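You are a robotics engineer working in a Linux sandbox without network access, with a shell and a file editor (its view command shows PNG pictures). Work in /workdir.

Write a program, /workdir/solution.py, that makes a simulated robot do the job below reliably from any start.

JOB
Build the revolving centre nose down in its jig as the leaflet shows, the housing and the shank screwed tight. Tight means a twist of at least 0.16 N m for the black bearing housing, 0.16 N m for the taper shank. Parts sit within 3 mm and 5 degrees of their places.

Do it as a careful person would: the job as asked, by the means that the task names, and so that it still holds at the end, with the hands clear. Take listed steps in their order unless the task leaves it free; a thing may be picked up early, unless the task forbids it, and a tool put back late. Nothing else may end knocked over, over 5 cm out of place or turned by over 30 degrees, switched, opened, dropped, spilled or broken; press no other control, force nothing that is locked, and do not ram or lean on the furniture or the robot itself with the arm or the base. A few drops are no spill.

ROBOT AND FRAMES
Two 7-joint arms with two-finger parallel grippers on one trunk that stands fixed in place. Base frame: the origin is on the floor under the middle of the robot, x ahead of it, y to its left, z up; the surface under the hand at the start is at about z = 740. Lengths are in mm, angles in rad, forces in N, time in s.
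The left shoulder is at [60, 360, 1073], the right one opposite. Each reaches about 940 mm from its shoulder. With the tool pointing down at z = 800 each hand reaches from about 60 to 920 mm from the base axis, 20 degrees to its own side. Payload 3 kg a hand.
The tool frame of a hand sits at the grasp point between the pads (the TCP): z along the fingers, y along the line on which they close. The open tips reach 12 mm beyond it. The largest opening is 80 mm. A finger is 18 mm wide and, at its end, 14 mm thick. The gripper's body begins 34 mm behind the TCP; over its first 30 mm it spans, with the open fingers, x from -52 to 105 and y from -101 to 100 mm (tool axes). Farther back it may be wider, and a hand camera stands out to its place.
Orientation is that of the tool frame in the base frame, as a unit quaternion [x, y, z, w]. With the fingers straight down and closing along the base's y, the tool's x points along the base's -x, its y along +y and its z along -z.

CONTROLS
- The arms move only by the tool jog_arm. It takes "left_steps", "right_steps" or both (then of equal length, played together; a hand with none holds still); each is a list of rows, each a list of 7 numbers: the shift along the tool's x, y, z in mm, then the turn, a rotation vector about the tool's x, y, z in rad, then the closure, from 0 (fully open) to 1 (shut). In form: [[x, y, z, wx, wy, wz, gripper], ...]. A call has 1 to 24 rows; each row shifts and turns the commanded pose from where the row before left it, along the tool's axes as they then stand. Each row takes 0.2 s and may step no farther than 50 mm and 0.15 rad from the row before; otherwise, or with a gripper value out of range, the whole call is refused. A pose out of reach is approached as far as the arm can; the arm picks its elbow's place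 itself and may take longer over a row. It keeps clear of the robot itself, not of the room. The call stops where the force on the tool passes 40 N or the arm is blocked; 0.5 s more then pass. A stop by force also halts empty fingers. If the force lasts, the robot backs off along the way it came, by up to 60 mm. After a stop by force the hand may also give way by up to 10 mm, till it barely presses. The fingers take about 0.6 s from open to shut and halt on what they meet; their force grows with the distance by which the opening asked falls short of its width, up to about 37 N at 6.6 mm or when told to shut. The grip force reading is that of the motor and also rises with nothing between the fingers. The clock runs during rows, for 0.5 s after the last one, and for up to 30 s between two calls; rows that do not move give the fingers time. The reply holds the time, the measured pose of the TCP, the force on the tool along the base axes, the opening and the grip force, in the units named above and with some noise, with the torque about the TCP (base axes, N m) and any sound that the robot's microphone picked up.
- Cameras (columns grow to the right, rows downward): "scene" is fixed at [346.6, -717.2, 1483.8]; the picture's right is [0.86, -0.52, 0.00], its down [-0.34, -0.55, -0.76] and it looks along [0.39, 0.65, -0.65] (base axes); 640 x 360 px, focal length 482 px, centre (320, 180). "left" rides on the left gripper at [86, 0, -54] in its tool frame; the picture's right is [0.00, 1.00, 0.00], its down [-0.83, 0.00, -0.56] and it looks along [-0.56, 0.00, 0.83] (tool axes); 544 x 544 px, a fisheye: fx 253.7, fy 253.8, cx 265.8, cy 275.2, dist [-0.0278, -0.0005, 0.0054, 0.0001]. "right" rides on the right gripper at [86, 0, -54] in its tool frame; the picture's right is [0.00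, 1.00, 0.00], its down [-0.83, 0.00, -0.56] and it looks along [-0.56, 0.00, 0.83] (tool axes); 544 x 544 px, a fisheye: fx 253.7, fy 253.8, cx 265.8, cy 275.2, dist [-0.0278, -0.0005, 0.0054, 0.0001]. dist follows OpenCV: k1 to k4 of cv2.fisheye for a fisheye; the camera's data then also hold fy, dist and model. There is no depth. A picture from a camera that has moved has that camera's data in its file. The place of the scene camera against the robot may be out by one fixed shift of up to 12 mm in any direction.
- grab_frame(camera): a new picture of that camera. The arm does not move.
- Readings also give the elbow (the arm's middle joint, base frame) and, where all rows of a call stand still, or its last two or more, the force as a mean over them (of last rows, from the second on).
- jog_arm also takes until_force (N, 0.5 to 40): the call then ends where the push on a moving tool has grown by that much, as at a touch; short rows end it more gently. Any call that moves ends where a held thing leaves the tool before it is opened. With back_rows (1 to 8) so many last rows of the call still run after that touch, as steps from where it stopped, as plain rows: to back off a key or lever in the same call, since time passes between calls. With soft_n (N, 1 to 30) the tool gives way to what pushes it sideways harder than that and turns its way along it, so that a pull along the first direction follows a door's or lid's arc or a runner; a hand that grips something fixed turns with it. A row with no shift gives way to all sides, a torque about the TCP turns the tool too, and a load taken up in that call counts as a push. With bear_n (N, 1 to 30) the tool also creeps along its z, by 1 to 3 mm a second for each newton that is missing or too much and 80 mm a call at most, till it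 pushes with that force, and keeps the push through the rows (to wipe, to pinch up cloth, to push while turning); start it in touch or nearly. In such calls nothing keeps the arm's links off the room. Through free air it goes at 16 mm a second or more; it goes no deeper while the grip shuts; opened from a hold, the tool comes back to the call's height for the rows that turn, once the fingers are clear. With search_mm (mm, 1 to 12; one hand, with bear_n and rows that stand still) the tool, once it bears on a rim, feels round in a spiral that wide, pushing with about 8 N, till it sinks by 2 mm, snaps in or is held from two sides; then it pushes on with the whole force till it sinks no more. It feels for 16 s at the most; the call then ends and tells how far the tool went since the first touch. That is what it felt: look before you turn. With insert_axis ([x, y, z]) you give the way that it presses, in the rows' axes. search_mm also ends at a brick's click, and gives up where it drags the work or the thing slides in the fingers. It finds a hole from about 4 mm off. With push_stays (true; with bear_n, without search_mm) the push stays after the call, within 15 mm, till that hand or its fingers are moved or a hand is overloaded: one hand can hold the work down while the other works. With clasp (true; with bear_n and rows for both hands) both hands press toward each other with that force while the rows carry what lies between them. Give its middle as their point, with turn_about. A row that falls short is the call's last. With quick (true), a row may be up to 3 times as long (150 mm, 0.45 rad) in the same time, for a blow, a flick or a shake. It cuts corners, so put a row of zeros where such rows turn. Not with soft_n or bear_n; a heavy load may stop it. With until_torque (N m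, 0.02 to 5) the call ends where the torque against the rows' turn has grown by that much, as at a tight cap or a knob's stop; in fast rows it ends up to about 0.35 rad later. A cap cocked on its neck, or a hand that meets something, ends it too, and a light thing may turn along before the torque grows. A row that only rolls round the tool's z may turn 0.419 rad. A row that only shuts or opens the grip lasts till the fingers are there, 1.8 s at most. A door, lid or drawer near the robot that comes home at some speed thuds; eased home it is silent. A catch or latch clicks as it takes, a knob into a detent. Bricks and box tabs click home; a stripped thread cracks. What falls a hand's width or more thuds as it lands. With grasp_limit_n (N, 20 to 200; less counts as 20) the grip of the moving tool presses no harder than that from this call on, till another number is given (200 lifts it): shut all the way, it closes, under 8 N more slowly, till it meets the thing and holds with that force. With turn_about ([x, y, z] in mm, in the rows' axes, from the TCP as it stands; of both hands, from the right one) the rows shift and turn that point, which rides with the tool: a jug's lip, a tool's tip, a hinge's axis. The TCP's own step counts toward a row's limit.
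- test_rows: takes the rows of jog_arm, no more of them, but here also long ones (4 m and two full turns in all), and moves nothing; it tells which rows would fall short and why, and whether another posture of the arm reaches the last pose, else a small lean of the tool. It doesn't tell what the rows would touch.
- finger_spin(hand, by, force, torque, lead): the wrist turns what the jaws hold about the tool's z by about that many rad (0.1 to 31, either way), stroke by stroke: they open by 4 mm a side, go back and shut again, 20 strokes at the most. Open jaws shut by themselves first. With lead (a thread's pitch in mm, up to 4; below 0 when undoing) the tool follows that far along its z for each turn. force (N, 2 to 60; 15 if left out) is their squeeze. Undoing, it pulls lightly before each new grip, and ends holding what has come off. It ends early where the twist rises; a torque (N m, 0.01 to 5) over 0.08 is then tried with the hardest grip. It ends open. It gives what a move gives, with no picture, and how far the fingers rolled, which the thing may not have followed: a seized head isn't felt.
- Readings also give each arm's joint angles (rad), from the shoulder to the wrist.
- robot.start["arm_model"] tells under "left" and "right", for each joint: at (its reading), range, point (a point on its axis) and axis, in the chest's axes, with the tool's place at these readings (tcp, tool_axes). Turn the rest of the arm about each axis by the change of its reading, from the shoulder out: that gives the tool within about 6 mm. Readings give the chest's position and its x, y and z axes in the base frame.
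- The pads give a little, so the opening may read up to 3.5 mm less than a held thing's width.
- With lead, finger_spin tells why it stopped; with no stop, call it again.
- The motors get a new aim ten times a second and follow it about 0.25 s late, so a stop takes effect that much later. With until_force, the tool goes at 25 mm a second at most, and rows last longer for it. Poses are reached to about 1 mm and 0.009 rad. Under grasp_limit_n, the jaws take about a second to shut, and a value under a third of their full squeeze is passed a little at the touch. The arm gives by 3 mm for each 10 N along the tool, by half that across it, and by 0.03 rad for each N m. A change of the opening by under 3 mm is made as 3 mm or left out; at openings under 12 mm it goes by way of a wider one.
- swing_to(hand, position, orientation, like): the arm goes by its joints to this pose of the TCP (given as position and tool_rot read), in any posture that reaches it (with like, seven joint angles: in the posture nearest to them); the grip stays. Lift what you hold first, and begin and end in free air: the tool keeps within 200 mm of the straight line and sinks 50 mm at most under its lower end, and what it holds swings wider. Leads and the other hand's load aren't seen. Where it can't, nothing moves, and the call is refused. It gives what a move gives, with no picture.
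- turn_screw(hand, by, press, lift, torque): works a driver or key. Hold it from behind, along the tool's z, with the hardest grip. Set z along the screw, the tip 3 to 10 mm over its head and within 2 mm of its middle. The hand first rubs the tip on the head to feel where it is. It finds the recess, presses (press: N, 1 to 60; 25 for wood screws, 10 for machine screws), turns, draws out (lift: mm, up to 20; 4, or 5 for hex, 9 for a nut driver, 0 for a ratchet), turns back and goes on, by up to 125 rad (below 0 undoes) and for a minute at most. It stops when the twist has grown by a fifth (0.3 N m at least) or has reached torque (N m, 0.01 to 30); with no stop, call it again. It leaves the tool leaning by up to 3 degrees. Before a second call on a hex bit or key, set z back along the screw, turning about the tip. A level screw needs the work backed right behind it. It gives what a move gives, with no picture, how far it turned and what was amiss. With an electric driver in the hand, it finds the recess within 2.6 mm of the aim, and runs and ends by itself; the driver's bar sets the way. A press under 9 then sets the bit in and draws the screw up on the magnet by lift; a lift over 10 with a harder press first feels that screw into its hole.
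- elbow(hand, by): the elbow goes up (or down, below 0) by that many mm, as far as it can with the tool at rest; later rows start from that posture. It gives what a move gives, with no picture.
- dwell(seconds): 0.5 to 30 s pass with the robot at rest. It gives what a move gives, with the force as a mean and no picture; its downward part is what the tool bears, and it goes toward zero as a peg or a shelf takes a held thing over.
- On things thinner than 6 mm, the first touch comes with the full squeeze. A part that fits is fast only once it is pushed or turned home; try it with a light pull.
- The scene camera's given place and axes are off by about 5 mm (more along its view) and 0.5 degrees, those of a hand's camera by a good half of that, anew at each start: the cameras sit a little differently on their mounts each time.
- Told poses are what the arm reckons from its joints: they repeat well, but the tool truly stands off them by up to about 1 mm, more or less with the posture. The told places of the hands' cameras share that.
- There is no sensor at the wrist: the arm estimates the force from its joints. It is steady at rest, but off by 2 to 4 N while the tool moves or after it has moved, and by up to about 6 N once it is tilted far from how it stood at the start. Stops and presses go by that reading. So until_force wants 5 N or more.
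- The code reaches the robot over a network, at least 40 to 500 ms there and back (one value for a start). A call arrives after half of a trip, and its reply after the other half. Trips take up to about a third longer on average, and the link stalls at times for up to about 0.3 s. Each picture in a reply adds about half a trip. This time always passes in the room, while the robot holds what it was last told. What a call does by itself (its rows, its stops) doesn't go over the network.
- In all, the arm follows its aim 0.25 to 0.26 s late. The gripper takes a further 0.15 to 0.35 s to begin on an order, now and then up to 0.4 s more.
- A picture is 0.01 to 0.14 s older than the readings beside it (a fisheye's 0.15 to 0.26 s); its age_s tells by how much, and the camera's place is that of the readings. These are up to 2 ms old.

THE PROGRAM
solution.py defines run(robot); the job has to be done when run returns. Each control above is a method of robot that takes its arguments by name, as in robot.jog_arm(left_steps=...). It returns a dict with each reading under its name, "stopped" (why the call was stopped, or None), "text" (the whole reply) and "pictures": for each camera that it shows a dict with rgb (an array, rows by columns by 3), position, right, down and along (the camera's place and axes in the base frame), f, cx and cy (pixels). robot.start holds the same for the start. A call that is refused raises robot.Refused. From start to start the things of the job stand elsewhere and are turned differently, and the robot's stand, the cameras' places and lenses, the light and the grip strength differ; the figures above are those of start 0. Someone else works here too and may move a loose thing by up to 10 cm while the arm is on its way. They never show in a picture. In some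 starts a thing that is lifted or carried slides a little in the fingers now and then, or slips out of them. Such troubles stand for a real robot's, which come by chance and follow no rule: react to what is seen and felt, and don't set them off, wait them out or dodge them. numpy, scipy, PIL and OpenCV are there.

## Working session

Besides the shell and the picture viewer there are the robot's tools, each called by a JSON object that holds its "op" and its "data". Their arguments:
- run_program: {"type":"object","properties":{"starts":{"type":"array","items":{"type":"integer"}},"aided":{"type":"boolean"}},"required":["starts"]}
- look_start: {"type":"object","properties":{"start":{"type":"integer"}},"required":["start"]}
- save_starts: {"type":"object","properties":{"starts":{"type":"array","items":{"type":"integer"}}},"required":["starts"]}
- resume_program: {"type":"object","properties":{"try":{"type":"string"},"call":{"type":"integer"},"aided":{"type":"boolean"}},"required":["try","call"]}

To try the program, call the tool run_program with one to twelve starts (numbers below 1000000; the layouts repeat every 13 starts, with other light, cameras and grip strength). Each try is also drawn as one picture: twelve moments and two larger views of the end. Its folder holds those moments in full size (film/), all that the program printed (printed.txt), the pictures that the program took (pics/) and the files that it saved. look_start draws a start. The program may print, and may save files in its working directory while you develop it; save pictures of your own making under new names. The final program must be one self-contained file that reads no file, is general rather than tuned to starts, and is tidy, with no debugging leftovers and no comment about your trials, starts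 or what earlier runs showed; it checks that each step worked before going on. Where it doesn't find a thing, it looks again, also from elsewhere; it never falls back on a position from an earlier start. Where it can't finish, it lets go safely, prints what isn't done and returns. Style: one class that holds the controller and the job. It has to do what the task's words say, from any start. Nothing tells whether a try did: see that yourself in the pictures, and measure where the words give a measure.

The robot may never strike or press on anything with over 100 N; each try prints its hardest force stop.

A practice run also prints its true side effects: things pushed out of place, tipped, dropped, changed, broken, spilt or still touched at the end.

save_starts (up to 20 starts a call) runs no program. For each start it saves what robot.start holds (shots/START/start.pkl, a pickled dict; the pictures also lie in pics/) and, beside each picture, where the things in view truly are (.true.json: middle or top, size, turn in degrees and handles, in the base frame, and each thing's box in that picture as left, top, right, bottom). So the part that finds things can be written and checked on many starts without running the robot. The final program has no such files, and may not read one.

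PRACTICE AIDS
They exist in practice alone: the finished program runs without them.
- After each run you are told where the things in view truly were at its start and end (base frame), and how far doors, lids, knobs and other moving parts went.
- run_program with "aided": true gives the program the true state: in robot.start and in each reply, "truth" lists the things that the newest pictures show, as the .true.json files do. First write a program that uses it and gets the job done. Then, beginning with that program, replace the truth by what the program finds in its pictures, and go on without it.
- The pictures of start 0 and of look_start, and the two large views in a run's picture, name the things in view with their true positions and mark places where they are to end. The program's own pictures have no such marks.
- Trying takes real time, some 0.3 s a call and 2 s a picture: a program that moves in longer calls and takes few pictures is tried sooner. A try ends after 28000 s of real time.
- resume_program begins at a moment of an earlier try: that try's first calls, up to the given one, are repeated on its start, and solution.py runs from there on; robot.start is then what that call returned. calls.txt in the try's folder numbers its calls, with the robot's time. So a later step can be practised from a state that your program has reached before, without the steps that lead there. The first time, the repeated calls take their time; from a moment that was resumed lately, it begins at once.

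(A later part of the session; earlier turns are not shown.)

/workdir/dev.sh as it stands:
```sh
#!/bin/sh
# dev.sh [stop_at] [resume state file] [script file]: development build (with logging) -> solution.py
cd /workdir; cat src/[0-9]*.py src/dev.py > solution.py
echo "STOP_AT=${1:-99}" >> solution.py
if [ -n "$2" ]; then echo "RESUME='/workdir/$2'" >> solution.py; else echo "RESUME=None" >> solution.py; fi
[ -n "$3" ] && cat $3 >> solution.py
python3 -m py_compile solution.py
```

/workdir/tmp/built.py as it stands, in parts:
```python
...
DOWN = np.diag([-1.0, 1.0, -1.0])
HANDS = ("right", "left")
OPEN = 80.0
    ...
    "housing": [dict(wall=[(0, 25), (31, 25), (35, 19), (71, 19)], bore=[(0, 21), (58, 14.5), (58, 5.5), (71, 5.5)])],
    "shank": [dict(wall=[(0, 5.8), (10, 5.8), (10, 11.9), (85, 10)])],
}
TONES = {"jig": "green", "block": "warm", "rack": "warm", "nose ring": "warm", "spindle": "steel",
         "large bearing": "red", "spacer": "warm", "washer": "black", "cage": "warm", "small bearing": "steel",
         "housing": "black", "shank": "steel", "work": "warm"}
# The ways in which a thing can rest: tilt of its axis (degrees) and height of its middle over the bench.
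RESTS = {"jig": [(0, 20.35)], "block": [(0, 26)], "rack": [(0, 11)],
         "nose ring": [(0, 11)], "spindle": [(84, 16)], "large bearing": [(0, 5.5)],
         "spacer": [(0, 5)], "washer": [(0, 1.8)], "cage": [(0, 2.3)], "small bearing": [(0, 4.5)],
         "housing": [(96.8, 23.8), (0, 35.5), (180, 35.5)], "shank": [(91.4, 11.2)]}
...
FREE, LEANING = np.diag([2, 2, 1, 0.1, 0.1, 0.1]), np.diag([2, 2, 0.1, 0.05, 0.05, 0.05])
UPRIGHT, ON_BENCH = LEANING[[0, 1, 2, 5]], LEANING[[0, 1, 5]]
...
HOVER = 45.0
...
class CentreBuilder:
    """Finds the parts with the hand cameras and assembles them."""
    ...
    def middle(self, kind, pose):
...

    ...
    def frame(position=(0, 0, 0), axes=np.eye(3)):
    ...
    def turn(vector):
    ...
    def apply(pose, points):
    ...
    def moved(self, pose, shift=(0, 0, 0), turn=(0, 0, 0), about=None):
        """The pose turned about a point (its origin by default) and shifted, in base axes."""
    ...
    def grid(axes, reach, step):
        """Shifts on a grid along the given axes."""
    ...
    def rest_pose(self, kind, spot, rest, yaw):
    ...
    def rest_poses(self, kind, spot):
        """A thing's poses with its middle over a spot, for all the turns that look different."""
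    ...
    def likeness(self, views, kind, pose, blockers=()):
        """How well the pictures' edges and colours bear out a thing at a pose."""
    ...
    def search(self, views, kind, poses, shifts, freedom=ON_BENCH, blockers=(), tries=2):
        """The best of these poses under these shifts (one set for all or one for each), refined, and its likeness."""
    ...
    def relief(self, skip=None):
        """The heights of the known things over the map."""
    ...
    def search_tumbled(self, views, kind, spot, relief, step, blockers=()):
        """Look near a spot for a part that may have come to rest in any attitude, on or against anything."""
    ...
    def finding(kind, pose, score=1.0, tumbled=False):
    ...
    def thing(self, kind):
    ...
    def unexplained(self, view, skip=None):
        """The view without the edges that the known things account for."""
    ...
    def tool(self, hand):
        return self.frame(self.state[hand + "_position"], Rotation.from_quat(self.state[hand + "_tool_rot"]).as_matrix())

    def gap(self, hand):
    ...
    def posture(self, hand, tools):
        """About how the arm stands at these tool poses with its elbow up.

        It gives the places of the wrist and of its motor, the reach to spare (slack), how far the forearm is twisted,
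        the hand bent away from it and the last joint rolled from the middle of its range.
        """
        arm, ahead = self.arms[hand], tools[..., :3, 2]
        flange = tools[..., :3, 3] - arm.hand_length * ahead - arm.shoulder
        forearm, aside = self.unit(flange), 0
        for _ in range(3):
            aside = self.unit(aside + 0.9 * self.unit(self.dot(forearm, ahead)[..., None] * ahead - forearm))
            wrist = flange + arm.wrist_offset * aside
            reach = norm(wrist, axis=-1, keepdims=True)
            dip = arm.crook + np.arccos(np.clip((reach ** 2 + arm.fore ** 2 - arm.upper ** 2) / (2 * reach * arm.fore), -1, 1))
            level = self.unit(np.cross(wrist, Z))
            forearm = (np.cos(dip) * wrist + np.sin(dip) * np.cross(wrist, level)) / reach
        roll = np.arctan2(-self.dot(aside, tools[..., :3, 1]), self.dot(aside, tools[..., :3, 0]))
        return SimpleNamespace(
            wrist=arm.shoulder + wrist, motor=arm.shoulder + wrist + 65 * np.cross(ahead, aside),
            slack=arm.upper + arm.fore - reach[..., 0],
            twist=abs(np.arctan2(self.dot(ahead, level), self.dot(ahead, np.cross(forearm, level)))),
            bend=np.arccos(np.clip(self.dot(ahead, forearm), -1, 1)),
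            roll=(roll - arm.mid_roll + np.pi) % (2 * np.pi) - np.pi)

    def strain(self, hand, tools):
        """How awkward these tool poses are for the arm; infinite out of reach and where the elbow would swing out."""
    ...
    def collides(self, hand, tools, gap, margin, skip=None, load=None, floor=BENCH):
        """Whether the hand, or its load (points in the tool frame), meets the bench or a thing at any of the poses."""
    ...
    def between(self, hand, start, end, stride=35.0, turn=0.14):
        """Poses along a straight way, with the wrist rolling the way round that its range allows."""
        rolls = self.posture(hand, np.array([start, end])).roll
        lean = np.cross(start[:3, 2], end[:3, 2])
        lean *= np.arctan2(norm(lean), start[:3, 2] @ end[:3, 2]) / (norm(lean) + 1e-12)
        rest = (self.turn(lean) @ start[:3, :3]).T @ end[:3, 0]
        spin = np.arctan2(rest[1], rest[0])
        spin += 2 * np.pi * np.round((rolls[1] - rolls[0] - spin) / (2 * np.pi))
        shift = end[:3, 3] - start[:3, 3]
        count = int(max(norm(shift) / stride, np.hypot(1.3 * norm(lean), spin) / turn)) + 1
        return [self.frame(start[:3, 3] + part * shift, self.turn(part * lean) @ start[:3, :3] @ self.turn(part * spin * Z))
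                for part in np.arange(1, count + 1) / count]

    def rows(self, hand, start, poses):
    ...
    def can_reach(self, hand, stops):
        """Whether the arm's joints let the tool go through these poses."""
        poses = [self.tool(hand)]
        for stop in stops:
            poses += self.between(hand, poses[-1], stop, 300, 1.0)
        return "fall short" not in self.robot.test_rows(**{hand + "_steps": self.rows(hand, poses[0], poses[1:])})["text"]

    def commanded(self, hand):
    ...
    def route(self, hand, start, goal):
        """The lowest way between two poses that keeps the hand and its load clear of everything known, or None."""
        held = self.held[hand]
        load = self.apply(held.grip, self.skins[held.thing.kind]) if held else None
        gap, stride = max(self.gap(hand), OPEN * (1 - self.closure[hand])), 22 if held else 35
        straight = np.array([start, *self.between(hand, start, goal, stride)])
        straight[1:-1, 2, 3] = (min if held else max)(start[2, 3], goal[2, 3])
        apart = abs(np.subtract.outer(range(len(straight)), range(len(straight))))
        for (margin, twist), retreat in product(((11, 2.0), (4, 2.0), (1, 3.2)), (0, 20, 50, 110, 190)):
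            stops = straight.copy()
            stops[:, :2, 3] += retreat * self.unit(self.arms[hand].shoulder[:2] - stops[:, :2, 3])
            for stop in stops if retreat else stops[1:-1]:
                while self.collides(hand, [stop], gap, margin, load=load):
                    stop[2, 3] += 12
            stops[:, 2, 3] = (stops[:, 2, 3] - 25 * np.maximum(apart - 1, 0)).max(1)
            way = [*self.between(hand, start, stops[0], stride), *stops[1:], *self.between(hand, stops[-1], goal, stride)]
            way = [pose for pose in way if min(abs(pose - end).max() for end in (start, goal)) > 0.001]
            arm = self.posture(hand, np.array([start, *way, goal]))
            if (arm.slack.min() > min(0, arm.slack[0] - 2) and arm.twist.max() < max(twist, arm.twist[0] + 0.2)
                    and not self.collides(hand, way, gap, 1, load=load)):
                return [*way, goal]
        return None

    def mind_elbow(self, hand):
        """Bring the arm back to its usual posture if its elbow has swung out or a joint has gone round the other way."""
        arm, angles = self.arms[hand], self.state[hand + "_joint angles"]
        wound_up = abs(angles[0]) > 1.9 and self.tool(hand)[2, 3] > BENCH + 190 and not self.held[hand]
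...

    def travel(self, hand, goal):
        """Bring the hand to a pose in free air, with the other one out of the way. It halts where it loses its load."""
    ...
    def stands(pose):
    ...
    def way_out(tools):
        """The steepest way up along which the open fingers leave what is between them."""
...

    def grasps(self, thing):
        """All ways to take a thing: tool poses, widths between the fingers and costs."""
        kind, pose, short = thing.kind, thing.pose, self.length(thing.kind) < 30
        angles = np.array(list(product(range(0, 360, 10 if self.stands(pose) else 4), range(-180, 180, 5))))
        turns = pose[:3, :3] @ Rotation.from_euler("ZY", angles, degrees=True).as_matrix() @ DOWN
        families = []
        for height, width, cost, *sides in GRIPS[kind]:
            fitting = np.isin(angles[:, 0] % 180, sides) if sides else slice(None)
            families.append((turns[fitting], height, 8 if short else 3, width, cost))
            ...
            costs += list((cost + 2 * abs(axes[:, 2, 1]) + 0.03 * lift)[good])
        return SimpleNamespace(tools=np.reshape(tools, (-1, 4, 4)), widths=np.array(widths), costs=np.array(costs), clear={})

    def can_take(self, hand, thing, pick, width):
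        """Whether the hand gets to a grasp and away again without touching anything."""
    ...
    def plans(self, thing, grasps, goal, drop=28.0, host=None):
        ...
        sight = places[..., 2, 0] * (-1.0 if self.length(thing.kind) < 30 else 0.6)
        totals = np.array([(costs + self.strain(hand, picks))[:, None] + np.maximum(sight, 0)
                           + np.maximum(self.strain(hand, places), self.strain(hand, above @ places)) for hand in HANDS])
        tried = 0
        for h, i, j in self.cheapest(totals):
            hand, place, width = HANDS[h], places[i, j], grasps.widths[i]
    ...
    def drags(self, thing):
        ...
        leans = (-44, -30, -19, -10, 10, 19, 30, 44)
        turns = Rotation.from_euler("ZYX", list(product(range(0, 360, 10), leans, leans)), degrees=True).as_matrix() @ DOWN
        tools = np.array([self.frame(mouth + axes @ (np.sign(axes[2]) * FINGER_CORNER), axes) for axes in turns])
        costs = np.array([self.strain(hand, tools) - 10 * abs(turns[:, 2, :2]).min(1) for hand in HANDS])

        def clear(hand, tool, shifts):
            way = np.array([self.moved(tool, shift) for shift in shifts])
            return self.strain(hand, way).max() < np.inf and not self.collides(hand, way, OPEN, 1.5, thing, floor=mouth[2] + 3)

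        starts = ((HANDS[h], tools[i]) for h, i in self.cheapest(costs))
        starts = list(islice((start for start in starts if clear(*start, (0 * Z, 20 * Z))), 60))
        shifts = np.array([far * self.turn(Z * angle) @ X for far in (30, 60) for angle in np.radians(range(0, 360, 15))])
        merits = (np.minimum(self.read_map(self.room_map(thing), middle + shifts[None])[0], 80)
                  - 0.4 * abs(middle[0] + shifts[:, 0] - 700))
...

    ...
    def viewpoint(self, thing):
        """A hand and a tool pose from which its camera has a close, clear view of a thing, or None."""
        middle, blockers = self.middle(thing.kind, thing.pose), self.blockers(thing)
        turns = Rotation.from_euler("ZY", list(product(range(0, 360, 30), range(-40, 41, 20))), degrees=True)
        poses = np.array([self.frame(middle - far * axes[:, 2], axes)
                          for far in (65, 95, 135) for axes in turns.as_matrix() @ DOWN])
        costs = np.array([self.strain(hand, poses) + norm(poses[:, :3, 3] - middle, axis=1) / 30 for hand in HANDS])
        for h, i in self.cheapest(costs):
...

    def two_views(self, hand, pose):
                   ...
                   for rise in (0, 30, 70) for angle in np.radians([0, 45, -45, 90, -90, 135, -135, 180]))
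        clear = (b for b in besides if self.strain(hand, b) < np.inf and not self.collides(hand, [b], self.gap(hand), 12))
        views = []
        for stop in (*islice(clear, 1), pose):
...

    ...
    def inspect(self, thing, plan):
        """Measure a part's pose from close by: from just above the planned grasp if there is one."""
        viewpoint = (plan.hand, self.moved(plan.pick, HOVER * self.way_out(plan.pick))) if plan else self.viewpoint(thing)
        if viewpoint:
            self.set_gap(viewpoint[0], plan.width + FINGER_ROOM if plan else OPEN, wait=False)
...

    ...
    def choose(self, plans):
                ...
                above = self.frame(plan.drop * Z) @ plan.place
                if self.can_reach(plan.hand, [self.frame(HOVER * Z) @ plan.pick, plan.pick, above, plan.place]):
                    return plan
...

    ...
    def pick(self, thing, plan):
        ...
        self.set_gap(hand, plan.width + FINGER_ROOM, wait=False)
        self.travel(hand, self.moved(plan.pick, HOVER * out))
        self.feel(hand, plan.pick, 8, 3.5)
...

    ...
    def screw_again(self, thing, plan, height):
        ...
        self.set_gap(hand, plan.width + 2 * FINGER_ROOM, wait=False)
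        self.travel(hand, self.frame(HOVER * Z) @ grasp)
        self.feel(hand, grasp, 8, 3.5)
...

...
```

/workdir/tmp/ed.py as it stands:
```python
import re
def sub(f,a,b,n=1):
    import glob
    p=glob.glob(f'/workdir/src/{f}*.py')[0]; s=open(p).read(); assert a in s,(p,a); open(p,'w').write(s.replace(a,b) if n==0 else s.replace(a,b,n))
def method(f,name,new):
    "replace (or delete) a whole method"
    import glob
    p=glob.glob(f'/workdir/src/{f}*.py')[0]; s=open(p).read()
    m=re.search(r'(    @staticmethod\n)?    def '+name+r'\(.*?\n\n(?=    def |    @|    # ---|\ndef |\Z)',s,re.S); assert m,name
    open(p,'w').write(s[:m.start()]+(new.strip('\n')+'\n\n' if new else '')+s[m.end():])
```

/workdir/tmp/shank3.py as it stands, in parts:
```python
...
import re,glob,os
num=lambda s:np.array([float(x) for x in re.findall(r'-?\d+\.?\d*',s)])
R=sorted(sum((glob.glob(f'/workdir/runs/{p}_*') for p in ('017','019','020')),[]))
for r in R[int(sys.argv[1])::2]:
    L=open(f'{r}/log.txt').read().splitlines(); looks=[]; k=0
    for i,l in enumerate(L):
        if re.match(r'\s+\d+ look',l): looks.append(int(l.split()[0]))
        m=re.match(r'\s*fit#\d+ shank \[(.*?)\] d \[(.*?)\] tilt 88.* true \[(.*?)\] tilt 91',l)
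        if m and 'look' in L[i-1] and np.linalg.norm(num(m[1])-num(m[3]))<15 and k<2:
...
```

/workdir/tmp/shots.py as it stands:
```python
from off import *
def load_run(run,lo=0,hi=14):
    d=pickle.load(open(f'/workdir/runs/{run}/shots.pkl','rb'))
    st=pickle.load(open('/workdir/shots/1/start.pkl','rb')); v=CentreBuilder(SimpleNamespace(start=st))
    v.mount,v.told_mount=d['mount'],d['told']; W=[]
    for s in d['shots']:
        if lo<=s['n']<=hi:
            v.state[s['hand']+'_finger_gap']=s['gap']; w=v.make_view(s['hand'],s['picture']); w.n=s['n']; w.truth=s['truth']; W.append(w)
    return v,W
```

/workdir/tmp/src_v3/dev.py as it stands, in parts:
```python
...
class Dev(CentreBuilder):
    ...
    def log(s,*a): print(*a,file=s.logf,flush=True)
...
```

```bash
cd /workdir/tmp; export OMP_NUM_THREADS=1; cat > e5.py <<'E'
from ed import *
sub('00','''(10, 11.9), (85, 10)])],
''','''(10, 11.9), (85, 10)])],
    "stud": [dict(wall=[(0, 5.8), (10, 5.8)])],
''')
sub('00','"shank": "steel", "work"','"shank": "steel", "stud": "steel", "work"')
method('60','locate','''
    def settle(self, views, kind, pose, blockers):
        """Fit a resting part's rough pose finely. Returns the pose and its likeness."""
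        yaws = np.radians(np.arange(-4, 5) if abs(pose[2, 2]) < 0.7 else [0])
        poses = [self.moved(pose, turn=yaw * Z, about=self.middle(kind, pose)) for yaw in yaws]
        freedom = LEANING if 0.7 < pose[2, 2] < 0.99 else UPRIGHT
        return self.search(views, kind, poses, self.grid([X, Y], 3, 0.5), freedom, blockers, tries=3)

    def end_for_end(self, views, fit, blockers):
        """The lying shank's fit or its reverse, which differ little except at the stud."""
        reverse = self.moved(fit[0], turn=np.pi * Z, about=self.apply(fit[0], 47.5 * Z))
        return max(fit, self.settle(views, "shank", reverse, blockers),
                   key=lambda way: way[1] + self.likeness(views, "stud", way[0], [("shank", way[0]), *blockers]))

    def locate(self, views, thing):
        """Correct a part's pose by close pictures. Returns how well they bear it out."""
        kind, spot, blockers = thing.kind, self.middle(thing.kind, thing.pose), self.blockers(thing)
        if thing.tumbled:
            views = [self.unexplained(view, thing) for view in views]
        poses = self.rest_poses(kind, spot) + [thing.pose] * (not thing.tumbled)
        pose, _ = self.search(views, kind, poses, self.grid([X, Y], 22, 1.1), blockers=blockers, tries=4)
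        usual = self.settle(views, kind, pose, blockers)
        fits = [self.end_for_end(views, usual, blockers) if kind == "shank" and not self.stands(pose) else usual]
        if thing.tumbled:
            unusual = (self.search_tumbled(views, kind, spot, self.relief(thing), 1.2, blockers),
                       self.search(views, kind, [thing.pose], self.grid([X, Y, Z], 4, 0.8), FREE, blockers))
            fits += [fit for fit in unusual if fit[1] > 1.12 * max(usual[1], fits[0][1])]
        thing.pose, score = max(fits, key=lambda fit: fit[1])
        return score
''')
E
python3 e5.py; cat > long.py <<'E'
from shots import *
import re,glob,os
num=lambda s:np.array([float(x) for x in re.findall(r'-?\d+\.?\d*',s)])
R=sorted(sum((glob.glob(f'/workdir/runs/{p}_*') for p in ('017','018','019','020')),[]))
for kind in sys.argv[1:]:
  o=[];M=[]
  for r in R:
    L=open(f'{r}/log.txt').read().splitlines(); looks=[]; k=0
    for i,l in enumerate(L):
        if re.match(r'\s+\d+ look',l): looks.append(int(l.split()[0]))
        m=re.match(r'\s*fit#\d+ '+kind+r' \[(.*?)\] d \[(.*?)\] tilt 8.* true \[(.*?)\] tilt (91|84|97)',l)
        if m and 'look' in L[i-1] and np.linalg.norm(num(m[1])-num(m[2])-num(m[3]))<20 and k<2:
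            k+=1; v,W=load_run(os.path.basename(r),looks[-2],looks[-1]); S=[]
            v.likeness=lambda w,k,*a:(lambda x:(S.append(x) if k=='stud' else 0,x)[1])(CentreBuilder.likeness(v,w,k,*a))
            t=v.finding(kind,v.rest_pose(kind,num(m[1])-num(m[2]),RESTS[kind][0],0)); sc=v.locate(W,t)
            o.append(f'{norm(v.middle(kind,t.pose)-num(m[3])):.1f}/{sc:.2f}'+(f'/{abs(S[0]-S[1]):.2f}' if S else ''))
  print(kind,' '.join(o).replace('/0.','/.'))
E
(python3 long.py shank > h0.txt 2>&1 & python3 long.py spindle housing > h1.txt 2>&1; wait); cat h0.txt h1.txt
```

```text
shank 1.7/.45/.32 0.9/.61/.19 1.0/.70/.33 0.3/.47/.25 0.2/.57/.28 0.8/.44/.18 0.9/.55/.20 1.1/.54/.26 1.1/.38/.09 0.8/.56/.24 1.0/.61/.11 1.3/.60/.15 0.8/.49/.15 0.5/.51/.25 0.2/.37/.21 0.7/.50/.25 0.3/.59/.25 1.9/.64/.17 2.3/.64/.24 1.3/.49/.24 0.7/.53/.25 1.0/.57/.25 0.9/.63/.25 1.1/.60/.34 1.3/.62/.17 0.7/.66/.29 1.1/.53/.14 0.8/.64/.29 1.6/.43/.13 0.3/.49/.20
spindle 0.6/.54 1.1/.53 0.9/.38 0.4/.33 0.9/.41 0.6/.39 1.9/.50 1.1/.49 1.0/.47 0.4/.40 0.3/.33 1.5/.46 0.9/.48 2.1/.59 1.0/.47 1.8/.43 1.1/.37 0.9/.43 0.9/.54 0.3/.37 0.2/.35 2.3/.60 0.7/.47 1.6/.42 1.1/.40 0.4/.52 0.7/.46 0.3/.42 0.8/.39 0.2/.47 0.8/.45 0.8/.54 1.9/.45 0.8/.48 1.5/.59 1.1/.43 0.9/.38 0.8/.36 1.0/.29 0.9/.41
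housing 1.4/.60 0.3/.65 1.3/.61 0.4/.72 1.5/.69 0.7/.63 0.7/.71 0.7/.72 1.6/.63 1.9/.69 0.1/.76 1.2/.59 1.1/.70 1.2/.60 0.6/.66 0.9/.71 0.5/.70 1.1/.73 1.6/.54 2.4/.62 1.3/.62 1.2/.79 0.8/.73 1.0/.80 1.0/.68 2.1/.82 1.0/.74 0.3/.73 0.8/.66 1.2/.68 1.1/.60 1.2/.71 0.8/.65
```

```bash
cd /workdir/tmp; cat > e6.py <<'E'
from ed import *
sub('60','1.12 * max(usual[1], fits[0][1])','1.12 * usual[1]')
sub('40','''        return self.frame(self.state[hand + "_position"], Rotation.from_quat(self.state[hand + "_tool_rot"]).as_matrix())
''','''        axes = Rotation.from_quat(self.state[hand + "_tool_rot"]).as_matrix()
        return self.frame(self.state[hand + "_position"], axes)
''')
sub('40','''            dip = arm.crook + np.arccos(np.clip((reach ** 2 + arm.fore ** 2 - arm.upper ** 2) / (2 * reach * arm.fore), -1, 1))
''','''            cosine = (reach ** 2 + arm.fore ** 2 - arm.upper ** 2) / (2 * reach * arm.fore)
            dip = arm.crook + np.arccos(np.clip(cosine, -1, 1))
''')
sub('40','''        return [self.frame(start[:3, 3] + part * shift, self.turn(part * lean) @ start[:3, :3] @ self.turn(part * spin * Z))
''','''        return [self.moved(start @ self.frame(axes=self.turn(part * spin * Z)), part * shift, part * lean)
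''')
sub('40','''        return "fall short" not in self.robot.test_rows(**{hand + "_steps": self.rows(hand, poses[0], poses[1:])})["text"]
''','''        reply = self.robot.test_rows(**{hand + "_steps": self.rows(hand, poses[0], poses[1:])})
        return "fall short" not in reply["text"]
''')
sub('40','''            way = [*self.between(hand, start, stops[0], stride), *stops[1:], *self.between(hand, stops[-1], goal, stride)]
            way = [pose for pose in way if min(abs(pose - end).max() for end in (start, goal)) > 0.001]
''','''            first, last = self.between(hand, start, stops[0], stride), self.between(hand, stops[-1], goal, stride)
            way = [pose for pose in (*first, *stops[1:], *last) if min(norm(pose - start), norm(pose - goal)) > 0.001]
''')
sub('40','''"""Bring the arm back to its usual posture if its elbow has swung out or a joint has gone round the other way."""''','''"""Restore the arm's usual posture if its elbow has swung out or a joint has gone round the other way."""''')
sub('50','''        return SimpleNamespace(tools=np.reshape(tools, (-1, 4, 4)), widths=np.array(widths), costs=np.array(costs), clear={})
''','''        return SimpleNamespace(tools=np.reshape(tools, (-1, 4, 4)), widths=np.array(widths), costs=np.array(costs),
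                               clear={})
''')
sub('50','''        totals = np.array([(costs + self.strain(hand, picks))[:, None] + np.maximum(sight, 0)
                           + np.maximum(self.strain(hand, places), self.strain(hand, above @ places)) for hand in HANDS])
''','''        totals = np.array([(costs + self.strain(hand, picks))[:, None] + np.maximum(sight, 0)
                           + np.maximum(self.strain(hand, places), self.strain(hand, above @ places))
                           for hand in HANDS])
''')
sub('50','''        turns = Rotation.from_euler("ZYX", list(product(range(0, 360, 10), leans, leans)), degrees=True).as_matrix() @ DOWN
''','''        turns = self.tool_turns("ZYX", range(0, 360, 10), leans, leans)
''')
sub('60','''        turns = Rotation.from_euler("ZY", list(product(range(0, 360, 30), range(-40, 41, 20))), degrees=True)
        poses = np.array([self.frame(middle - far * axes[:, 2], axes)
                          for far in (65, 95, 135) for axes in turns.as_matrix() @ DOWN])
''','''        turns = self.tool_turns("ZY", range(0, 360, 30), range(-40, 41, 20))
        poses = np.array([self.frame(middle - far * axes[:, 2], axes) for far in (65, 95, 135) for axes in turns])
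''')
sub('50','''        angles = np.array(list(product(range(0, 360, 10 if self.stands(pose) else 4), range(-180, 180, 5))))
        turns = pose[:3, :3] @ Rotation.from_euler("ZY", angles, degrees=True).as_matrix() @ DOWN
''','''        spins, leans = np.arange(0, 360, 10 if self.stands(pose) else 4), range(-180, 180, 5)
        turns = pose[:3, :3] @ self.tool_turns("ZY", spins, leans)
''')
sub('50','np.isin(angles[:, 0] % 180, sides)','np.isin(spins.repeat(len(leans)) % 180, sides)')
sub('50','''    def grasps(self, thing):''','''    @staticmethod
    def tool_turns(axes, *degrees):
        """The fingers-down attitude turned about these axes by every combination of these angles."""
        return Rotation.from_euler(axes, list(product(*degrees)), degrees=True).as_matrix() @ DOWN

    def grasps(self, thing):''')
sub('50','''            return self.strain(hand, way).max() < np.inf and not self.collides(hand, way, OPEN, 1.5, thing, floor=mouth[2] + 3)
''','''            return (self.strain(hand, way).max() < np.inf
                    and not self.collides(hand, way, OPEN, 1.5, thing, floor=mouth[2] + 3))
''')
sub('50','''        shifts = np.array([far * self.turn(Z * angle) @ X for far in (30, 60) for angle in np.radians(range(0, 360, 15))])
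''','''        shifts = np.array([far * self.turn(Z * yaw) @ X for far in (30, 60) for yaw in np.radians(range(0, 360, 15))])
''')
sub('60','''        clear = (b for b in besides if self.strain(hand, b) < np.inf and not self.collides(hand, [b], self.gap(hand), 12))
''','''        clear = (beside for beside in besides
                 if self.strain(hand, beside) < np.inf and not self.collides(hand, [beside], self.gap(hand), 12))
''')
sub('60','''        viewpoint = (plan.hand, self.moved(plan.pick, HOVER * self.way_out(plan.pick))) if plan else self.viewpoint(thing)
''','''        viewpoint = (plan.hand, self.hovering(plan.pick)) if plan else self.viewpoint(thing)
''')
sub('60','self.travel(hand, self.moved(plan.pick, HOVER * out))','self.travel(hand, self.hovering(plan.pick))')
sub('50','''    @staticmethod
    def tool_turns''','''    def hovering(self, tool):
        return self.moved(tool, HOVER * self.way_out(tool))

    @staticmethod
    def tool_turns''')
sub('60','[self.frame(HOVER * Z) @ plan.pick, plan.pick','[self.hovering(plan.pick), plan.pick')
sub('60','self.travel(hand, self.frame(HOVER * Z) @ grasp)','self.travel(hand, self.hovering(grasp))')
E
python3 e6.py; cd ..; awk 'length>120{print FILENAME": "FNR": "$0}' src/[0-9]*.py; cd tmp; OMP_NUM_THREADS=1 python3 plan.py 9 | cut -c1-200; cd ..; ./dev.sh
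```

```text
Traceback (most recent call last):
  File "/workdir/tmp/plan.py", line 11, in <module>
    for th in v.hemmed_in():
              ~~~~~~~~~~~^^
  File "/workdir/tmp/built.py", line 1089, in hemmed_in
    parts += [] if next(future.moves(thing), None) else [thing]
                   ~~~~^^^^^^^^^^^^^^^^^^^^^^^^^^^
  File "/workdir/tmp/built.py", line 1058, in moves
    grasps = self.grasps(thing)
  File "/workdir/tmp/built.py", line 899, in grasps
    across = turns[angles[:, 1] == 90]
                   ^^^^^^
NameError: name 'angles' is not defined
```

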